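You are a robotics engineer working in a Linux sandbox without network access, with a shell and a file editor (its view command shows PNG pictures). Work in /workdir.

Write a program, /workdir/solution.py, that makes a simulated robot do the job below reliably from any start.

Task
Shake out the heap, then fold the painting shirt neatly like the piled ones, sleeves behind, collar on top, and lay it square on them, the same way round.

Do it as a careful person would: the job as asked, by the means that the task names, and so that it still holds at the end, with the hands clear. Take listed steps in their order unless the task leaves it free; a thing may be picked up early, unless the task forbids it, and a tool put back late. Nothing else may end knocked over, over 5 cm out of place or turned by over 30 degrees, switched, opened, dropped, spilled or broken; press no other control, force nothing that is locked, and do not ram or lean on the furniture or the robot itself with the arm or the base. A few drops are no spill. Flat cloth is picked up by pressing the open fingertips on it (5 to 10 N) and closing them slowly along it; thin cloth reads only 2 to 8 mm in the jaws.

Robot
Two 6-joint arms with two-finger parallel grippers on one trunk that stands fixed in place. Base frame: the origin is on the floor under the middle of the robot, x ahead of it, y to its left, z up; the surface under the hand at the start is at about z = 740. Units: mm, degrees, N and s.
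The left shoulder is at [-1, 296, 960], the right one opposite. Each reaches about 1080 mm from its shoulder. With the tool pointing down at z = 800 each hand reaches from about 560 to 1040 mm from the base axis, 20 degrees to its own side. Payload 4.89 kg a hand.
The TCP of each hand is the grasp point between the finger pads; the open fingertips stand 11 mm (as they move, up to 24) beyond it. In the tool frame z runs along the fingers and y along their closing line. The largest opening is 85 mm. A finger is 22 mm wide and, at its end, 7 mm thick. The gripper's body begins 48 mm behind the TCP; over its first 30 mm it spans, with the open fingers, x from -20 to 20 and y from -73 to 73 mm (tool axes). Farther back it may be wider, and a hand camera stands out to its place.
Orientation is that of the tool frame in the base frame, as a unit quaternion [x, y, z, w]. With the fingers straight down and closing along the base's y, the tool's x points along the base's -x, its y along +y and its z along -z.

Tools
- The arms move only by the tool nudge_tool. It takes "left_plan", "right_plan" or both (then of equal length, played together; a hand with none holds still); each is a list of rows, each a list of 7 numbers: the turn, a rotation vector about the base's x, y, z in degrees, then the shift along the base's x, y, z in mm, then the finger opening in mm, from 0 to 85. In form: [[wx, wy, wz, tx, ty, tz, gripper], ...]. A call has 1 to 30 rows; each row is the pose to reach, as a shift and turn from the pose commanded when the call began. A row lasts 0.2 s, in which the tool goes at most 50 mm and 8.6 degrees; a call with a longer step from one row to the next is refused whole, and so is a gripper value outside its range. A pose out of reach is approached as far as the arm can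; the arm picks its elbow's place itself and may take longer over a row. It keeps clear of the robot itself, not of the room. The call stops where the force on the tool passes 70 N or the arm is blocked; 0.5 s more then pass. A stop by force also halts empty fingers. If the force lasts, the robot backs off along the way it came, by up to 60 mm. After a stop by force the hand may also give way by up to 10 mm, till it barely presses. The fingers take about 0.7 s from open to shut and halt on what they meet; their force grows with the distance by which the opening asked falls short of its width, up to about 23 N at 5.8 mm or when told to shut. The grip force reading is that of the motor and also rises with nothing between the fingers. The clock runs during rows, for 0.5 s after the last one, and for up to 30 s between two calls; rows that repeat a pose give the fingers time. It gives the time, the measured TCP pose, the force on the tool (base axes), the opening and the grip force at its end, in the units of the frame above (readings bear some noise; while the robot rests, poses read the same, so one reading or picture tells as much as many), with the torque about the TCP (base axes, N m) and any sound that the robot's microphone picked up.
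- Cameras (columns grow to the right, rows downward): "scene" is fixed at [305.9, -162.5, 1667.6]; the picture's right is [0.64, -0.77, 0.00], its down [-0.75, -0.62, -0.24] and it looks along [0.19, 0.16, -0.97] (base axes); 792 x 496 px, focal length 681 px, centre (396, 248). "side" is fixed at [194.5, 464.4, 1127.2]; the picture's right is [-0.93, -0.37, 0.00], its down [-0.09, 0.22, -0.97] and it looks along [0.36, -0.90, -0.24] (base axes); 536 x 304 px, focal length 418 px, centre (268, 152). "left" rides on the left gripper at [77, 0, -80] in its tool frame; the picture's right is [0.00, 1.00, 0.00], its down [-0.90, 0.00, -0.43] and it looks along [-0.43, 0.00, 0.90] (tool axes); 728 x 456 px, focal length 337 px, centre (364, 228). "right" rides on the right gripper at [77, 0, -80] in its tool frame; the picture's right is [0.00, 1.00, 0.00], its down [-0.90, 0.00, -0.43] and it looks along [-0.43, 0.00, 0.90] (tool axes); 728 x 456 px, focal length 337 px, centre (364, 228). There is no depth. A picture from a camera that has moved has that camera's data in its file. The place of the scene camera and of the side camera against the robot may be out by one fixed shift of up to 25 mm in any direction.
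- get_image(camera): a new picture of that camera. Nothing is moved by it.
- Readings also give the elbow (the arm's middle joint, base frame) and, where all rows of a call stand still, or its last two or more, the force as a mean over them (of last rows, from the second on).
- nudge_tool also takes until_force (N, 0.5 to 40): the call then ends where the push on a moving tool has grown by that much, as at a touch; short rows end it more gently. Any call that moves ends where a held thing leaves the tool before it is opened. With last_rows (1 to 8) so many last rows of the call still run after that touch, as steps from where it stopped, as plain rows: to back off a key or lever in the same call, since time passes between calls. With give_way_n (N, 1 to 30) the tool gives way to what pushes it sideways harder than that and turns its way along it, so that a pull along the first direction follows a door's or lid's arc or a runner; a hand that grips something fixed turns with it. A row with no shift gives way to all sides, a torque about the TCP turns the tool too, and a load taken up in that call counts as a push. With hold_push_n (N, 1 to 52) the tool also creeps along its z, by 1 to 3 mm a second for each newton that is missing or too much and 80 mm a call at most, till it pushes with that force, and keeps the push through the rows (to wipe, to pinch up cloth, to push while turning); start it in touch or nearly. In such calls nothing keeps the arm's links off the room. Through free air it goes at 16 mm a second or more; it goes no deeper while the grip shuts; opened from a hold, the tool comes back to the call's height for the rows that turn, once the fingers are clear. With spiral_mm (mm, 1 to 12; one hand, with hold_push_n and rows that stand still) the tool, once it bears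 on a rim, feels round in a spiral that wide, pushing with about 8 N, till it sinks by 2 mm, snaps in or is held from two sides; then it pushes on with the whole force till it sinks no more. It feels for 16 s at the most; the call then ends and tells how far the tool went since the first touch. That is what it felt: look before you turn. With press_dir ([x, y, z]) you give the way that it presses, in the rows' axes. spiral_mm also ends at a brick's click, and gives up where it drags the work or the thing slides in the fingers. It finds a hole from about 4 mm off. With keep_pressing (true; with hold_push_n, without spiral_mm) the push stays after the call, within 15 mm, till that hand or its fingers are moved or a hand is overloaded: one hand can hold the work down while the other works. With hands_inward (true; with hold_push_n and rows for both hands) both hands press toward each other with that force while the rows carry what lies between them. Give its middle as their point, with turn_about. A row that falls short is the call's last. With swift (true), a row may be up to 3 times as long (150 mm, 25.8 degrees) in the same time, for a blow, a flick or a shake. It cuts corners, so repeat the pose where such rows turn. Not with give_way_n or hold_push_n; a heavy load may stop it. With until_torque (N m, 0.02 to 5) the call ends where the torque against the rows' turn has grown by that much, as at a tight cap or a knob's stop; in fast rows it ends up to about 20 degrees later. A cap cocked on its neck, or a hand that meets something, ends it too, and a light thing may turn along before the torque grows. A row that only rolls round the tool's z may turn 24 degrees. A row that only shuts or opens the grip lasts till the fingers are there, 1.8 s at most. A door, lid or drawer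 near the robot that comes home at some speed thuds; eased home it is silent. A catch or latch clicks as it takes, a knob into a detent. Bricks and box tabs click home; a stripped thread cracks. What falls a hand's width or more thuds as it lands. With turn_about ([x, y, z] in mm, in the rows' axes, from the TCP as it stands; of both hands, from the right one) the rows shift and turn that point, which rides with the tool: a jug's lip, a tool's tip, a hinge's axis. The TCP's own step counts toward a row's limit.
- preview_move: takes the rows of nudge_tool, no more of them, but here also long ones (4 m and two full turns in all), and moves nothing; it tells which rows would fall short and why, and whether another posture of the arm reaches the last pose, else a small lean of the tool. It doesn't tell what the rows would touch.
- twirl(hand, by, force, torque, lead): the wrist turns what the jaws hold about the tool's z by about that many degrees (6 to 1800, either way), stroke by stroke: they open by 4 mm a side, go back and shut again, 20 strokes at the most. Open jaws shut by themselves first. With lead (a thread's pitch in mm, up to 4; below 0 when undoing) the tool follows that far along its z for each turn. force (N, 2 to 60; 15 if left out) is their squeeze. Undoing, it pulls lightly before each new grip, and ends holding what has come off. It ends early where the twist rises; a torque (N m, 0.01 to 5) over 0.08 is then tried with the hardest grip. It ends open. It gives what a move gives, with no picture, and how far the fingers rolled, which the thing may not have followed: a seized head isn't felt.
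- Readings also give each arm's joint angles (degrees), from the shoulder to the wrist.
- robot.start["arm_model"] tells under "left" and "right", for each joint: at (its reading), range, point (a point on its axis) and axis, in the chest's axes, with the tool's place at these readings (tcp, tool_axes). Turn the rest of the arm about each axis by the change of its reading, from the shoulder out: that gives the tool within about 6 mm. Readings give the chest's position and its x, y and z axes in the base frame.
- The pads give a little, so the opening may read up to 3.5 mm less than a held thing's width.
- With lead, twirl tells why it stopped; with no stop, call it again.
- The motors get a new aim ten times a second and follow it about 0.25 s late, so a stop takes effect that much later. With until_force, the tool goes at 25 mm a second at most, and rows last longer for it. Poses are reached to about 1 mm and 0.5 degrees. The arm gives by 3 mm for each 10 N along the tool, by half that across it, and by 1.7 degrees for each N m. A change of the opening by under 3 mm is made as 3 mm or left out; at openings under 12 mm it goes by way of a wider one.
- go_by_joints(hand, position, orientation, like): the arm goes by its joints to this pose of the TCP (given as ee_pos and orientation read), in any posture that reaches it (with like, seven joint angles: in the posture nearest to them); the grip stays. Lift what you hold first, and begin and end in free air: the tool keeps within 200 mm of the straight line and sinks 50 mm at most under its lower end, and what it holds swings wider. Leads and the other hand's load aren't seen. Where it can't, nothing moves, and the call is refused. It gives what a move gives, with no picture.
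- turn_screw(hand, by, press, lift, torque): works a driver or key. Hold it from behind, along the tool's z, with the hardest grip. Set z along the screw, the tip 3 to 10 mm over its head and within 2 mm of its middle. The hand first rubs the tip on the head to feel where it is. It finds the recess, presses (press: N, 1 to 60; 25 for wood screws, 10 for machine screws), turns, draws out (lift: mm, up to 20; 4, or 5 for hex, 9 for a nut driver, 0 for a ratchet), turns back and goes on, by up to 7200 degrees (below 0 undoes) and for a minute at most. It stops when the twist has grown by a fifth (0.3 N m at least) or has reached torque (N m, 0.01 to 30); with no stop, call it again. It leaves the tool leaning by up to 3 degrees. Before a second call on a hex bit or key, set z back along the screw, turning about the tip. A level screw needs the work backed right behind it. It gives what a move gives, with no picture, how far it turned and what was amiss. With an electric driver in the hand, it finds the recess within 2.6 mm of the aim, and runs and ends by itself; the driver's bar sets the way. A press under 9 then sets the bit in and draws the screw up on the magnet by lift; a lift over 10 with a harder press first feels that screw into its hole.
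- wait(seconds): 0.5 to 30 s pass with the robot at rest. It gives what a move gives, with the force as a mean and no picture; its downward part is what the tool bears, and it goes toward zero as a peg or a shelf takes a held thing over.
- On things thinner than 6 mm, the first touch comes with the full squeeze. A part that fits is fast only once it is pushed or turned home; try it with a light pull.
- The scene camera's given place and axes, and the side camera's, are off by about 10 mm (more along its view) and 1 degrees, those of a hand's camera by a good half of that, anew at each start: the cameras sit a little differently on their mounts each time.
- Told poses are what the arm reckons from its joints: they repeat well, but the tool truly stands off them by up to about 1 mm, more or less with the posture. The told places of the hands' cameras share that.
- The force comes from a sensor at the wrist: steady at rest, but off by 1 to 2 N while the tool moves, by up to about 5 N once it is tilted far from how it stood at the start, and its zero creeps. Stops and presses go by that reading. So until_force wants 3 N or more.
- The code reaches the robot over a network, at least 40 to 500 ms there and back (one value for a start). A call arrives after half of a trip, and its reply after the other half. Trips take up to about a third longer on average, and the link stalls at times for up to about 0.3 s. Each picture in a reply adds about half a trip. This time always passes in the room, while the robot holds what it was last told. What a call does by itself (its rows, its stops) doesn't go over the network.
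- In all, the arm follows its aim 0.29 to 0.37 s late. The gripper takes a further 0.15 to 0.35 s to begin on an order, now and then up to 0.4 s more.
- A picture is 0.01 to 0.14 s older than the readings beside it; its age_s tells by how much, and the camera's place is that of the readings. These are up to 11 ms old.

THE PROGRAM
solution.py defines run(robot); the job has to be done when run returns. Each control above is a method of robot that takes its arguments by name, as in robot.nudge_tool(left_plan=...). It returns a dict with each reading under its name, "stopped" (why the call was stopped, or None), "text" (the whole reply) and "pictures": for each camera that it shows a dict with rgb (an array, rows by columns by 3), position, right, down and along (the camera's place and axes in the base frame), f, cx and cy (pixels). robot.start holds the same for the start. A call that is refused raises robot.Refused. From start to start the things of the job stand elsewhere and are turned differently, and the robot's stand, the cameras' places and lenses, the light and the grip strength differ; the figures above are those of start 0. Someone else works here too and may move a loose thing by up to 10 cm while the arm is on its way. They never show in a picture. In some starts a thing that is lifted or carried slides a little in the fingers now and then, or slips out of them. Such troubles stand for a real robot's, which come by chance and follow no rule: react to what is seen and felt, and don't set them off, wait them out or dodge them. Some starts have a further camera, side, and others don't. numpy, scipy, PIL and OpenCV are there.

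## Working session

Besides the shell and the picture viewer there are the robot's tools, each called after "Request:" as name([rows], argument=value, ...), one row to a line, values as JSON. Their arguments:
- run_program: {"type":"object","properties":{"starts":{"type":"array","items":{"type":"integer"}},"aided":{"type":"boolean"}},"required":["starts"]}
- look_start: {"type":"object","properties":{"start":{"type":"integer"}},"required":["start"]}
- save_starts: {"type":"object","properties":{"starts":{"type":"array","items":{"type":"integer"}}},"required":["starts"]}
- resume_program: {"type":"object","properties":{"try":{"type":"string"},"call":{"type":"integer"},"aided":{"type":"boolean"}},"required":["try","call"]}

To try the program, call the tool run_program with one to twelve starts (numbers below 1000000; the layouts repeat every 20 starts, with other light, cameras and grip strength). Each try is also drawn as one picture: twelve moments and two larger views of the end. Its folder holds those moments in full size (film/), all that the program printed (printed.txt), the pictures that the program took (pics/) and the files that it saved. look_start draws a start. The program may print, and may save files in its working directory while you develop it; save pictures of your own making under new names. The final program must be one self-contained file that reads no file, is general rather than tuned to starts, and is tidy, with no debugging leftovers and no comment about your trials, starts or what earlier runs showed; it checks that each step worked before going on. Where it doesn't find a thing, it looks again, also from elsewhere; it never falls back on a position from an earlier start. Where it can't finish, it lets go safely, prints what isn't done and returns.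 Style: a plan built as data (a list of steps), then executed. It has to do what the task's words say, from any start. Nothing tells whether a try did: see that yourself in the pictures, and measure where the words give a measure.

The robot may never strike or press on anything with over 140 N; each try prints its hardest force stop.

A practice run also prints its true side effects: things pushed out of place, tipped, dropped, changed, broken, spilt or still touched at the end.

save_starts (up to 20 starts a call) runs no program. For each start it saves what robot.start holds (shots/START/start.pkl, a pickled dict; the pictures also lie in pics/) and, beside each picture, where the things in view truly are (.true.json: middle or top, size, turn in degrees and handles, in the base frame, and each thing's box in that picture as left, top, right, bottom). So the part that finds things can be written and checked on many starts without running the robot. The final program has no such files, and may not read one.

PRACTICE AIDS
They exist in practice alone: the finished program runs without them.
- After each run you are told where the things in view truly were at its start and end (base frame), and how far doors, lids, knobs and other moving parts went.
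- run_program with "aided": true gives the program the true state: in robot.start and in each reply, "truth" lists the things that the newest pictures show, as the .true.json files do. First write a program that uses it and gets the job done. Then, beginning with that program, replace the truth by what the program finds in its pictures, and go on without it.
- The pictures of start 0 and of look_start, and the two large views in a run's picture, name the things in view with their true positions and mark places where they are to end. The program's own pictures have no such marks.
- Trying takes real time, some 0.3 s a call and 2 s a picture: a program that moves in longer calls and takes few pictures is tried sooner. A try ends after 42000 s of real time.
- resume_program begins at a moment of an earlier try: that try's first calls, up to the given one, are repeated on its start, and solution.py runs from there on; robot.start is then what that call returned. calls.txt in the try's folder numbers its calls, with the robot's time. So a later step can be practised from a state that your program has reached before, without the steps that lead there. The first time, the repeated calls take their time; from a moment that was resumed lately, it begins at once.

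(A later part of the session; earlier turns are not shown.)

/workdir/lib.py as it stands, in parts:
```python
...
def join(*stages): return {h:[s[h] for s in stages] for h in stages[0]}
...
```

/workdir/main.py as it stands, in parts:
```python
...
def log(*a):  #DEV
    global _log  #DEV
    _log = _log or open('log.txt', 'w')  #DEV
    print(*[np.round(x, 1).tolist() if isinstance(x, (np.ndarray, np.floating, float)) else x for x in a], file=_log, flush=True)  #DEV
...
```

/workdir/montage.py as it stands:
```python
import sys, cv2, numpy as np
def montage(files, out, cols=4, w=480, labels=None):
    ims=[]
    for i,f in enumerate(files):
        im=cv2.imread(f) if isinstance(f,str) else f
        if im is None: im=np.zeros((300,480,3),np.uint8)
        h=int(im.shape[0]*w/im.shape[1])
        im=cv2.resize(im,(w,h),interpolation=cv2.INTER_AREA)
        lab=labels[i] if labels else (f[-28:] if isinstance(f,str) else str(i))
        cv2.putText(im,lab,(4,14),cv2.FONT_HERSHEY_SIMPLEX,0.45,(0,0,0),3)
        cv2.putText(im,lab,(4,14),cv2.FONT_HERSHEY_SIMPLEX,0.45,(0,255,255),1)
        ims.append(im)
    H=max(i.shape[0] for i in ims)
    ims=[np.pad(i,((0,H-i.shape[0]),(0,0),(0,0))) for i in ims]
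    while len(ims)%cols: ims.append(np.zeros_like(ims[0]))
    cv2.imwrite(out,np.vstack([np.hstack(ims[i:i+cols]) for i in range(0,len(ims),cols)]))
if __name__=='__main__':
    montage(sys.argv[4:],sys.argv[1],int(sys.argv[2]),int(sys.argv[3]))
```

```bash
cd /workdir && cat > rep.py <<'EOF'
import sys,glob,re,os
from montage import montage
run=sys.argv[1]; pat=sys.argv[2] if len(sys.argv)>2 else 'TROUBLE|stacked|STUCK'
fs=[]
for d in sorted(glob.glob(f'runs/{run}_*'),key=lambda d:int(d.split('start')[1])):
    L=open(d+'/log.txt').read().splitlines()
    print('##',d.split('start')[1],'grips',' '.join('/'.join(re.findall(r' g([\d.]+)',l)) for l in L if l.startswith('[pinched]')))
    for l in L:
        if re.search(pat,l): print('   ',re.sub(r' F\[[^]]*\]','',l).strip()[:170])
    f=sorted(glob.glob(d+'/final*.jpg'))
    if f: fs.append(f[-1])
if fs: montage(fs,'tmp/m.png',4,400,[f.split('_')[1] for f in fs])
EOF
python3 rep.py 029; cat runs/029_*/log.txt | grep BARE | sort | awk '{print $2,$3,$4,$5}' | tr '\n' ';'
```

```text
## 20 grips 0.0/0.0 0.0/0.0 0.0/0.0 0.0/0.0 0.0/0.0 3.7/5.6 4.0/2.8 2.5/4.0 3.1/2.5 2.5/3.7 4.0/2.5 3.7/3.1 8.4/6.8
    stacked [157.6, 7.5, -1.8, 22.0] [10.6, 221.4, -92.2, 103.9]
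    stacked [157.3, 7.5, -1.8, 22.0] [10.3, 221.1, -92.6, 104.2]
## 31 grips 0.0/0.0 0.0/0.0 0.0/0.0 0.0/0.0 0.0/0.0 2.8/2.8 0.0/2.8 3.1/3.5 1.8/3.1 2.4/3.1 2.8/2.4 3.1/3.1 8.0/5.9
    TROUBLE shake the shirt out and spread it face down (the fingers missed the cloth)
    stacked [150.8, 2.5, -3.7, 22.0] [2.8, 215.1, -101.1, 97.4]
    stacked [150.8, 2.5, -3.7, 22.0] [2.3, 214.7, -101.3, 97.4]
## 42 grips 0.0/0.0 0.0/0.0 0.0/0.0 0.0/0.0 0.0/0.0 2.0/2.8 3.6/3.2 2.8/4.0 2.4/2.4 2.4/4.0 4.0/2.0 3.2/2.8 8.0/7.6
    stacked [154.6, 4.0, -2.2, 22.0] [7.2, 223.7, -89.6, 102.4]
## 50 grips 0.0/0.0 0.0/0.0 0.0/0.0 0.0/0.0 0.0/0.0 2.3/2.3 2.7/2.3 2.3/3.1 3.6/2.3 2.7/2.7 7.6/8.8
    stacked [149.1, 15.2, -3.3, 22.0] [6.1, 220.3, -89.7, 104.4]
    stacked [148.8, 15.3, -3.3, 22.0] [5.7, 219.4, -89.8, 104.3]
## 58 grips 0.0/0.0 0.0/0.0 0.0/0.0 0.0/0.0 0.0/0.0 2.9/3.6 3.6/3.2 3.2/3.6 2.0/1.6 2.3/4.0 3.2/2.3 3.6/4.0 4.8/8.5 5.6/8.1
    TROUBLE lay the shirt on the pile (the fingers missed the cloth)
    stacked [165.0, -4.9, 4.8, 22.0] [8.9, 222.8, -104.2, 100.5]
    stacked [165.0, -5.3, 4.7, 22.0] [9.4, 222.7, -104.4, 98.9]
## 59 grips 0.0/0.0 0.0/0.0 0.0/0.0 0.0/0.0 0.0/0.0 3.2/3.2 4.3/2.3 3.2/3.6 2.3/2.0 2.3/3.2 3.6/2.3 4.0/3.2 7.9/6.8
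    stacked [153.9, -1.4, 3.0, 22.0] [10.6, 222.3, -100.3, 101.5]
    stacked [154.0, -1.0, 3.0, 22.0] [11.1, 222.4, -99.9, 101.7]
## 65 grips 0.0/0.0 0.0/0.0 0.0/0.0 0.0/0.0 0.0/0.0 3.2/2.3 2.0/2.3 2.3/3.2 3.2/2.3 4.3/3.2 7.5/7.2
    stacked [147.1, 1.7, -2.3, 22.0] [4.8, 215.0, -94.2, 98.4]
    stacked [146.8, 1.9, -2.3, 22.0] [3.4, 214.4, -93.7, 98.5]
## 69 grips 0.0/0.0 0.0/0.0 0.0/0.0 0.0/0.0 0.0/0.0 1.9/2.2 2.2/1.9 3.7/4.4 1.9/2.2 2.2/4.1 3.3/2.2 3.3/1.9 3.3/2.2 8.1/7.0
    TROUBLE fold the hem up to the collar (the fingers missed the cloth)
    stacked [154.0, 6.7, -2.9, 22.0] [5.1, 227.2, -94.7, 102.6]
## 73 grips 0.0/0.0 0.0/0.0 0.0/0.0 0.0/0.0 0.0/0.0 2.3/2.3 2.3/2.0 2.3/3.2 3.2/2.3 3.2/2.0 6.7/7.2
    stacked [151.3, 8.1, -2.4, 22.0] [6.3, 226.3, -92.1, 103.0]
## 76 grips 0.0/0.0 0.0/0.0 0.0/0.0 0.0/0.0 0.0/0.0 1.9/1.6 3.1/2.9 3.6/4.8 1.9/2.4 2.4/5.5 3.1/1.9 2.9/2.9 5.2/6.8 6.0/7.9
    TROUBLE lay the shirt on the pile (the fingers missed the cloth)
    stacked [156.7, 0.5, 3.2, 22.0] [7.1, 222.2, -99.9, 102.6]
    stacked [156.5, 0.5, 3.2, 22.0] [7.2, 221.5, -99.9, 102.1]
## 87 grips 0.0/0.0 0.0/0.0 0.0/0.0 0.0/0.0 0.0/0.0 2.3/3.5 2.0/2.0 2.0/7.5 4.1/2.9 3.2/3.2 9.3/6.4 7.5/5.5 2.9/4.1
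    TROUBLE lay the shirt on the pile (stopped in row 18 (left hand): the arm was blocked (arm near the other arm); the commanded pose is now the measured one)
    TROUBLE shake the shirt out and spread it face down (stopped in row 5 (right hand): the held thing left the tool; the commanded pose is now the measured one)
## 97 grips 0.0/0.0 0.0/0.0 0.0/0.0 0.0/0.0 0.0/0.0 2.5/2.5 3.2/2.8 2.8/3.5 2.5/1.5 2.5/6.5 3.2/2.0 2.5/2.5 8.0/6.8
    stacked [149.3, 13.2, -2.7, 22.0] [4.9, 223.4, -93.0, 104.9]
1.5 ok 0.5 5.0;1.5 ok 0.6 4.2;1.5 ok 1.1 0.6;1.5 ok 1.3 0.7;1.5 ok 1.3 4.1;1.5 ok 2.2 3.1;1.5 ok 2.4 3.0;1.5 ok 2.4 7.2;1.5 ok 2.5 3.3;1.5 ok 2.5 4.3;1.5 ok 2.7 2.5;1.5 ok 3.1 3.7;1.5 ok 3.4 3.7;1.5 ok 3.6 5.6;1.5 ok 4.0 4.6;1.5 ok 4.1 2.9;1.5 ok 4.2 2.4;1.5 ok 4.3 2.9;1.5 ok 4.4 5.2;1.5 ok 5.1 2.0;1.5 ok 5.1 4.6;1.5 ok 5.2 4.5;1.5 ok 5.7 3.1;1.5 ok 6.1 2.6;2 ok 0.6 0.6;2 ok 1.0 0.6;2 ok 1.4 3.4;2 ok 1.8 2.9;2 ok 1.9 5.4;2 ok 2.0 2.6;2 ok 2.1 2.0;2 ok 2.2 2.4;2 ok 2.4 3.2;2 ok 2.5 4.8;2 ok 2.7 2.5;2 ok 2.7 4.6;2 ok 2.9 1.6;2 ok 2.9 5.4;2 ok 3.0 2.2;2 ok 3.0 3.7;2 ok 3.1 2.4;2 ok 3.1 2.4;2 ok 3.1 3.1;2 ok 3.2 3.5;2 ok 3.3 4.9;2 ok 3.5 2.2;2 ok 4.1 2.4;2 ok 6.0 2.0;3 ok -0.1 2.0;3 ok -0.1 3.6;3 ok 0.1 -0.3;3 ok 0.1 0.1;3 ok 0.2 1.2;3 ok 0.4 0.7;3 ok 0.4 1.8;3 ok 0.7 0.2;3 ok 0.7 1.5;3 ok 0.8 0.6;3 ok 1.0 1.7;3 ok 1.9 0.4;
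```

View /workdir/tmp/m.png

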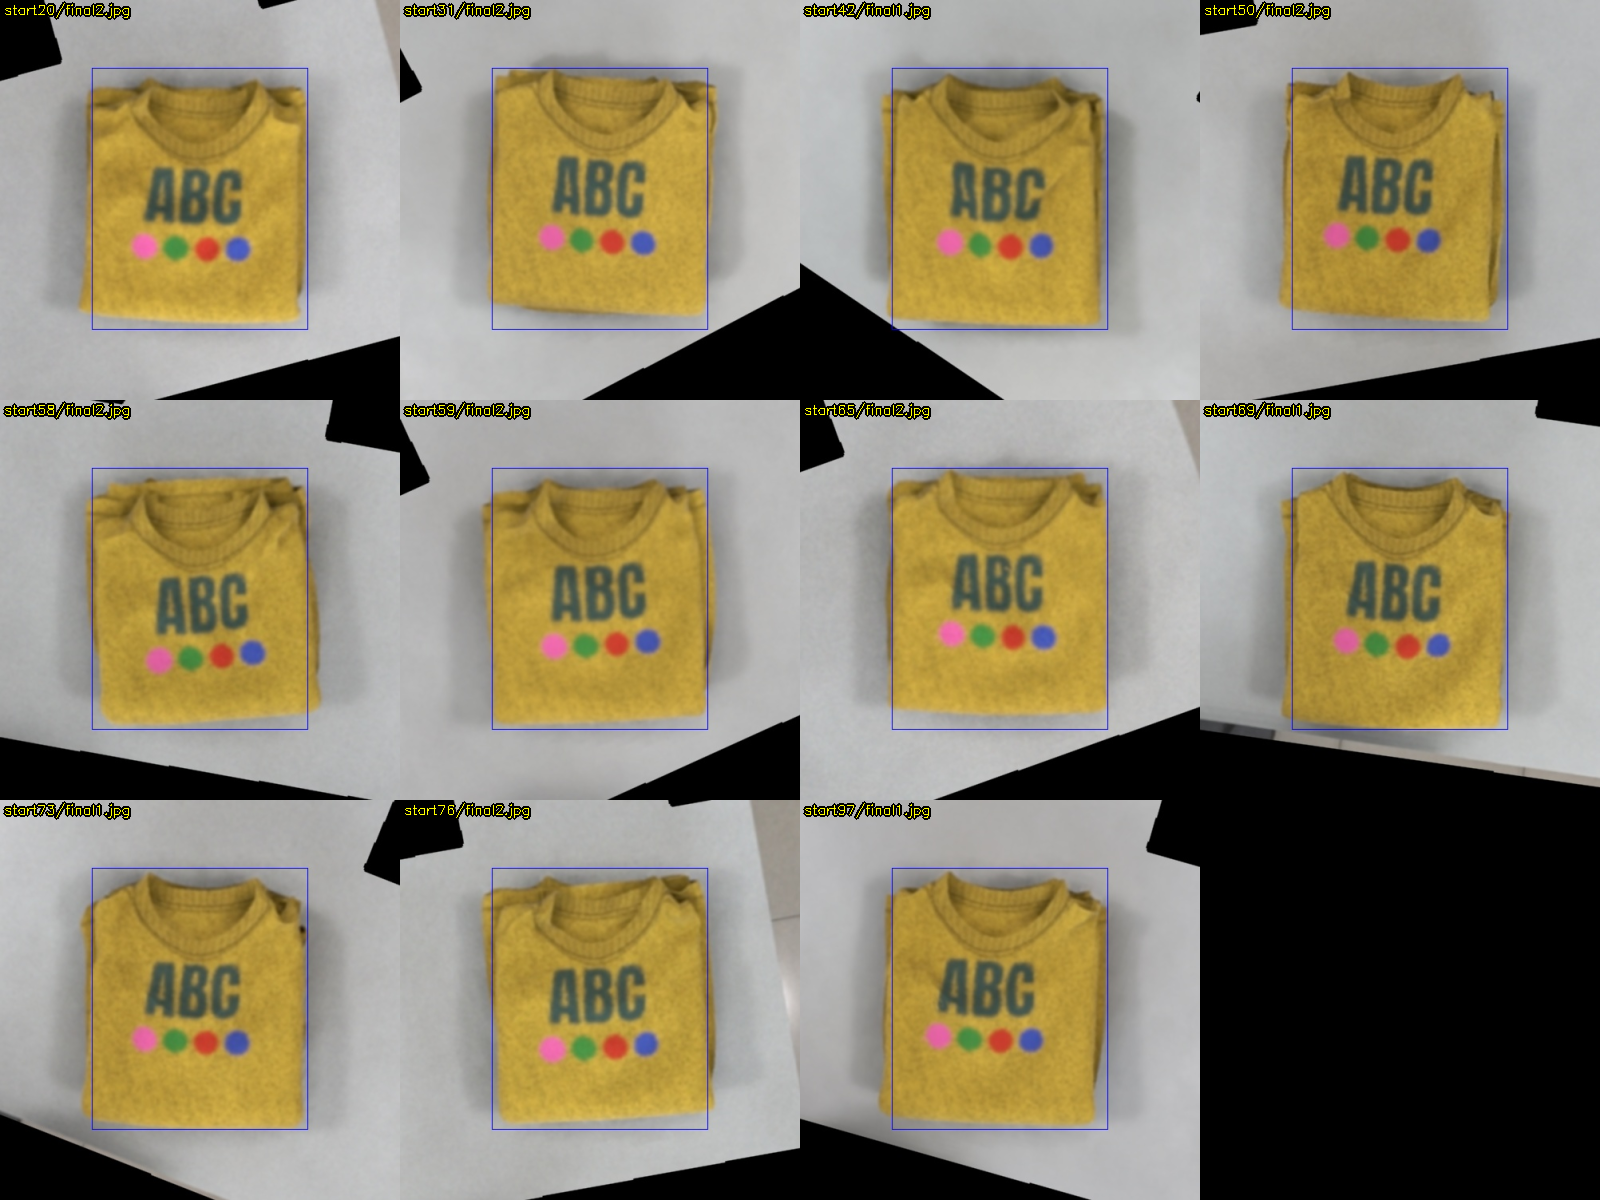

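```bash
cd /workdir && sed -n '/fold in the left/,$p' runs/029_start87/log.txt | grep -v -E "preview|settled" | sed -e 's/stopped in //; s/ F\[[^]]*\]//g' | cut -c1-190; ls runs/029_start97/ runs/029_start97/film | head -40; for d in runs/029_*; do grep truth $d/log.txt | tail -1 | awk '{printf "%s ", $NF}'; done
```

```text
== fold in the left side 153.3
   side 1 [117.8, 202.7] [422.7, 160.4]
   choice 35
[pinched] t=172.4  l:[697, 152, 749, 2, -1, 35] g2.0 r:[392, 182, 745, 2, 0, 12] g7.5
   choice 35
[folded] t=176.8  l:[702, 47, 755, 2, 2, -35] g2.0 r:[397, 19, 761, 2, 1, -35] g4.3
   truth [[724, 45, 754], [720, -156, 743], [416, -169, 747], [417, 9, 759]] [294, -7, 742] 0.7 773.0
   truth [[724, 45, 754], [720, -156, 743], [416, -169, 747], [417, 9, 759]] [294, -7, 742] 0.7 773.0
   frame [282.4, -6.7] -179.1 428.7
   edges [[94, 94, 95, 94, 94, 95, 96, 96, 97, 97, 97, 97]]
== fold in the right side 188.4
   side -1 [118.9, -194.9] [415.3, -158.7]
   choice 35
[pinched] t=202.5  l:[404, -186, 744, 1, 0, -12] g4.1 r:[700, -145, 750, 1, 1, -35] g2.9
   choice 35
[folded] t=206.9  l:[401, -37, 761, 1, -1, 35] g3.5 r:[698, -45, 755, 1, -1, 35] g2.3
   truth [[719, 46, 755], [718, -39, 754], [404, -55, 752], [414, 5, 758]] [291, -22, 742] 0.6 781.0
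   frame [278.6, -20.6] -176.5 431.3
   edges [[92, 92, 93, 92, 91, 92, 92, 92, 93, 93, 93, 93, 93], [88, 90, 90, 91, 91, 92, 93, 93, 93, 94, 94, 93, 92]]
== fold the hem up to the collar 215.4
   choice 35
[pinched] t=225.7  l:[701, 80, 745, -75, 34, 9] g3.2 r:[709, -68, 744, 82, 35, -5] g3.2
   choice 35
[folded] t=231.2  l:[305, 59, 762, -89, -35, 5] g2.3 r:[315, -97, 762, 96, -34, -10] g2.3
   truth [[295, 32, 747], [308, -67, 753], [385, -58, 751], [404, 4, 758]] [282, -21, 742] 0.3 775.0
   frame [269.9, -20.5] -177.9 230.4
   edges [[104, 104, 103, 101, 99, 99], [103, 104, 103, 102, 100, 98]]
== have the pile in reach of both hands 237.9
   truth [[295, 32, 747], [308, -67, 753], [385, -58, 751], [404, 4, 758]] [282, -21, 742] 0.3 775.0
   pile [468.8, -473.4] -1.3 774.8
   choice (100, ((58, 10), (42, 20), 58))
   truth [[295, 32, 747], [308, -67, 753], [385, -58, 751], [404, 4, 758]] [282, -21, 742] 0.3 775.0
   pile [468.7, -473.4] -1.3 774.8
   off by 2.5 114.9 2.5
   choice 16
[pushed] t=255.7  l:[429, 370, 980, 0, 0, 0] g85.3 r:[375, -459, 735, -89, 0, -16] g85.3
   truth [[295, 32, 747], [308, -67, 753], [385, -58, 751], [404, 4, 758]] [282, -21, 742] 0.3 775.0
   pile [463.5, -352.0] 4.7 774.8
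   off by -5.3 5.0 -3.4
== lay the shirt on the pile 260.2
   choice 35
[pinched] t=271.2  l:[328, 66, 747, -99, -35, 6] g9.3 r:[334, -103, 746, 103, -34, -8] g6.4
[taut] t=276.3 row 5 (left hand): the force on the tool changed by as much as was asked; the c l:[479, 81, 983, -88, 0, 10] g8.1 r:[486, -106, 985, 93, 0, -10] g5.5
   choice ((25, 10), (42, 10), 25)
[STOPPED] t=281.1 row 18 (left hand): the arm was blocked (arm near the other arm); the commanded l:[245, -263, 991, -83, 24, 12] g8.1 r:[261, -440, 990, 92, 25, -8] g5.5
TROUBLE lay the shirt on the pile (row 18 (left hand): the arm was blocked (arm near the other arm); the commanded pose is now the measured one)
== shake the shirt out and spread it face down 297.6
   truth [[615, 101, 742], [521, 230, 765], [489, 145, 769], [499, 37, 772]] [540, 207, 742] 0.3 797.0
   hem None 3.6
   truth [[615, 101, 742], [521, 230, 765], [489, 145, 769], [499, 37, 772]] [540, 207, 742] 0.3 797.0
   ends [500.9, 249.9] [516.0, -8.9] 3.3
   choice 12
[pinched] t=316.2  l:[502, 235, 746, -87, 0, 12] g7.5 r:[515, 5, 747, 93, 1, -12] g5.5
[taut] t=322.5 row 4 (right hand): the force on the tool changed by as much as was asked; the  l:[500, 142, 1107, -90, 0, 0] g7.2 r:[501, -141, 1106, 90, 0, 0] g5.2
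   choice 0
[laid] t=329.6  l:[339, 137, 766, -90, 0, 0] g7.2 r:[339, -137, 767, 90, 0, 0] g5.2
   truth [[455, -81, 746], [349, 122, 763], [422, 26, 761], [539, -98, 741]] [390, 110, 742] 0.3 788.0
   hem [[311.2, 120.4], [328.3, -147.3]] 2.3
   handed None -86.3
   ends [434.2, 85.9] [457.9, -140.9] 6.0
   choice 12
[pinched] t=352.2  l:[436, 72, 744, -84, -1, 12] g2.9 r:[457, -127, 744, -84, 1, -12] g4.1
[STOPPED] t=355.1 row 5 (right hand): the held thing left the tool; the commanded pose is now the l:[462, 178, 913, -77, 0, 2] g2.9 r:[549, -189, 913, -77, 0, -3] g0.0
TROUBLE shake the shirt out and spread it face down (row 5 (right hand): the held thing left the tool; the commanded pose is now the measured one)
   truth [[507, 165, 742], [467, 89, 741], [422, 11, 743], [558, -72, 772]] [434, -207, 742] 0.4 791.0
   pile [463.5, -352.1] 4.7 774.8
   off by 4.0 -109.5 -5.9
   choice 16
[pushed] t=379.3  l:[430, 370, 980, 0, 0, 0] g85.3 r:[372, -369, 736, 89, 1, 16] g85.3
   truth [[507, 165, 742], [467, 89, 741], [422, 11, 743], [558, -72, 772]] [434, -207, 742] 0.4 791.0
   pile [464.8, -472.2] -2.6 774.8
   off by -4.0 -3.7 1.3
runs/029_start97/:
calls.txt
film
film.png
final1.jpg
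log.txt
pics
printed.txt
solution.py
top01.jpg
top02.jpg
top03.jpg
top04.jpg
top05.jpg
top06.jpg
top07.jpg
top08.jpg
top09.jpg

runs/029_start97/film:
00_0s.png
01_17s.png
02_35s.png
03_58s.png
04_77s.png
05_100s.png
06_126s.png
07_150s.png
08_179s.png
09_233s.png
10_278s.png
11_322s.png
814.0 813.0 821.0 815.0 818.0 817.0 814.0 819.0 816.0 814.0 791.0 818.0 
```

View /workdir/runs/029_start97/film.png

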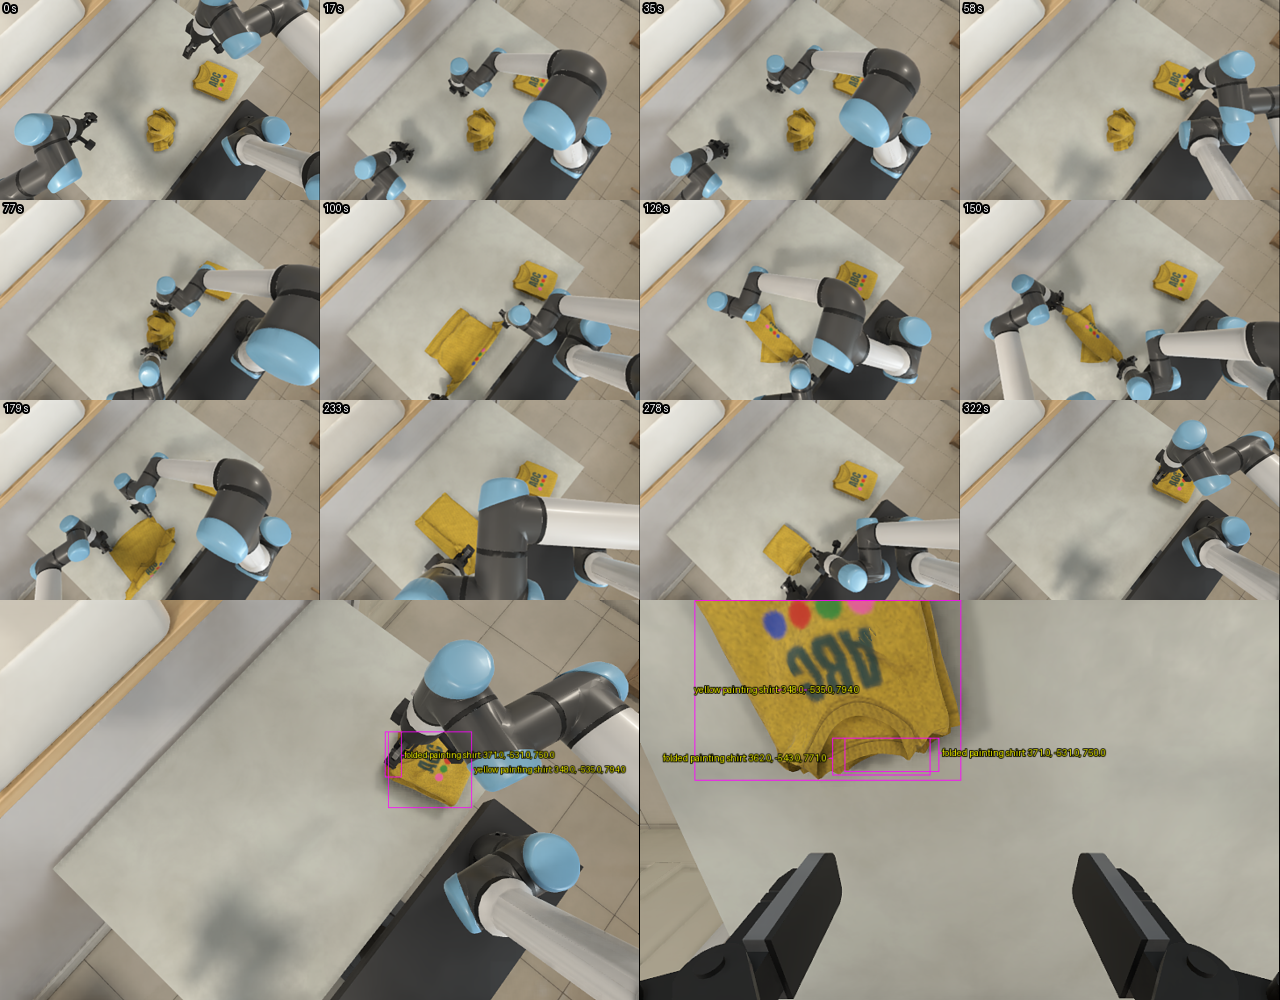

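```bash
cd /workdir && sed -n '/have the pile in reach/,/STOPPED/p' runs/029_start87/log.txt | grep -E "preview|choice" | cut -c1-175; for d in runs/029_*; do echo $d $(grep -E "choice \(" $d/log.txt | tr -d ' ' | tr '\n' ' '); done; cat kin.py
```

```text
   preview left hand would fall short: row 4, 8, 9, 10, 11, 12, 13 (row 4: the arm would meet the other arm; short by 24.0 mm and 0.0 degrees; another posture of
   preview left hand would fall short: row 3, 9, 10, 11, 12, 13 (row 3: the arm would meet the other arm; short by 34.0 mm and 0.0 degrees; another posture of th
   preview left hand would fall short: row 4 (row 4: the arm would meet the other arm; short by 4.0 mm and 0.0 degrees; another posture of the arm reaches the la
   preview left hand would fall short: row 3, 4 (row 3: the arm would meet the other arm; short by 12.0 mm and 0.0 degrees; another posture of the arm reaches th
   preview left hand would fall short: row 3 (row 3: the arm would meet the other arm; short by 22.0 mm and 0.0 degrees; another posture of the arm reaches the l
   preview left hand would fall short: row 3, 4 (row 3: the arm would meet the other arm; short by 14.0 mm and 0.0 degrees; another posture of the arm reaches th
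   preview left hand would fall short: row 3, 4 (row 3: the arm would meet the other arm; short by 37.0 mm and 0.0 degrees; another posture of the arm reaches th
   preview left hand would fall short: row 4 (row 4: the arm would meet the other arm; short by 34.0 mm and 0.0 degrees; another posture of the arm reaches the l
   preview left hand would fall short: row 4 (row 4: the arm would meet the other arm; short by 24.0 mm and 0.0 degrees; another posture of the arm reaches the l
   preview left hand would fall short: row 3 (row 3: the arm would meet the other arm; short by 12.0 mm and 0.0 degrees; another posture of the arm reaches the l
   choice (100, ((58, 10), (42, 20), 58))
   choice 16
   choice 35
   preview left hand would fall short: row 3 (row 3: the arm would meet the other arm; short by 4.0 mm and 0.0 degrees; no clear posture reaches the last pose fr
   choice ((25, 10), (42, 10), 25)
runs/029_start20 choice(180,((45,10),(42,10),45)) choice((45,10),(42,10),45)
runs/029_start31 choice(180,((45,10),(42,10),45)) choice((45,10),(42,10),45)
runs/029_start42 choice(0,((45,10),(42,10),45)) choice((45,10),(42,10),45)
runs/029_start50 choice(60,((58,10),(42,20),58)) choice((45,10),(42,10),45)
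runs/029_start58 choice(100,((58,10),(42,20),58)) choice((45,10),(42,10),45)
runs/029_start59 choice(180,((58,10),(42,20),58)) choice((45,10),(42,10),45)
runs/029_start65 choice(220,((58,10),(42,20),58)) choice((45,10),(42,10),45)
runs/029_start69 choice(0,((58,10),(42,20),58)) choice((58,10),(42,20),58)
runs/029_start73 choice(0,((45,10),(42,10),45)) choice((45,10),(42,10),45)
runs/029_start76 choice(180,((58,10),(42,20),58)) choice((45,10),(42,10),45)
runs/029_start87 choice(100,((58,10),(42,20),58)) choice((25,10),(42,10),25)
runs/029_start97 choice(0,((45,10),(42,10),45)) choice((45,10),(42,10),45)
import numpy as np, pickle
from scipy.spatial.transform import Rotation as Rot
from base import ori, tcp
M=pickle.load(open('/workdir/shots/1/start.pkl','rb'))['arm_model']
IDX=[0,1,3,4,5,6]
def fk(h,q):
    m=M[h]; R=np.eye(3); t=np.zeros(3); pts=[]; axs=[]
    for j,i in enumerate(IDX):
        p=np.array(m['point'][i]); a=np.array(m['axis'][i]); a=a/np.linalg.norm(a)
        pts.append(R@p+t+[0,0,960]); axs.append(R@a)
        Rj=Rot.from_rotvec(a*np.radians(q[j]-m['at'][i])).as_matrix()
        t=R@(p-Rj@p)+t; R=R@Rj
    return R@np.array(m['tcp'])+t+[0,0,960], R@np.array(m['tool_axes']).T, np.array(pts), np.array(axs)
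def q0(h): return np.array([M[h]['at'][i] for i in IDX],float)
def ik(h,p,R,q=None):
    q=q0(h) if q is None else q.copy()
    pc,Rc,_,_=fk(h,q); v=(R*Rot.from_matrix(Rc).inv()).as_rotvec(); p=np.asarray(p,float)
    n=int(max(1,np.linalg.norm(p-pc)/60,np.linalg.norm(v)/.2))
    lo,hi=np.array([M[h]['range'][i] for i in IDX]).T
    for k in range(1,n+1):
        pt=pc+(p-pc)*k/n; Rt=Rot.from_rotvec(v*k/n)*Rot.from_matrix(Rc)
        for it in range(4 if k<n else 25):
            P,Rm,pts,axs=fk(h,q)
            e=np.r_[pt-P,200*(Rt*Rot.from_matrix(Rm).inv()).as_rotvec()]
            if np.linalg.norm(e)<.1: break
            J=np.vstack([np.cross(axs,P-pts).T,200*axs.T])
            q=np.clip(q+np.degrees(np.clip(np.linalg.solve(J.T@J+100*np.eye(6),J.T@e),-.3,.3)),lo,hi)
    return q,np.linalg.norm(e)
def caps(h,q):
    P,R,p,a=fk(h,q); z=R[:,2]
    sh=p[1]; el_up=p[2]+a[1]*((sh-p[2])@a[1]); w1=p[3]; el_f=p[2]+a[1]*((w1-p[2])@a[1])
    return [('base',p[0]-[0,0,160],p[0]+[0,0,50],70),('sh',p[0],sh,68),('upper',sh,el_up,58),('elbow',el_up,el_f,62),('fore',el_f,w1,45),
            ('w1',w1,p[4],45),('w2',p[4],p[5],45),('w3',p[5]-z*20,P-z*110,42),('grip',P-z*110,P-z*40,42),('cam',P+R@[77,0,-80],P+R@[40,0,-100],25)]
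def segd(a,b,c,d):
    s=np.linspace(0,1,15)[:,None]; A=a+(b-a)*s; B=c+(d-c)*s
    return np.linalg.norm(A[:,None]-B[None],axis=2).min()
def clear(ql,qr):
    return min((round(segd(a[1],a[2],b[1],b[2])-a[3]-b[3]),a[0],b[0]) for a in caps('left',ql) for b in caps('right',qr))
def selfclear(h,q):
    c=caps(h,q)
    return min((round(segd(a[1],a[2],b[1],b[2])-a[3]-b[3]),a[0],b[0]) for a in c[:3] for b in c[5:])
def floor(h,q):
    return min((round(min(c[1][2],c[2][2])-c[3]-740),c[0]) for c in caps(h,q)[4:] if c[0]!='grip')
if __name__=='__main__':
    for far in ('right','left'):
        near='left' if far=='right' else 'right'
        for s in (1,-1):
            for (ys,yh,p) in ((210,145,30),(92,92,-15),(-15,50,-60)):
                R=ori(-90*s,p)
                qs={far:ik(far,tcp([590,-20+s*ys,750],R),R),near:ik(near,tcp([310,-20+s*yh,750],R),R)}
                print(far,s,p,clear(qs['left'][0],qs['right'][0]),*[(h,np.round(q[0]).astype(int).tolist(),round(q[1]),floor(h,q[0]),selfclear(h,q[0])) for h,q in qs.items()])
```

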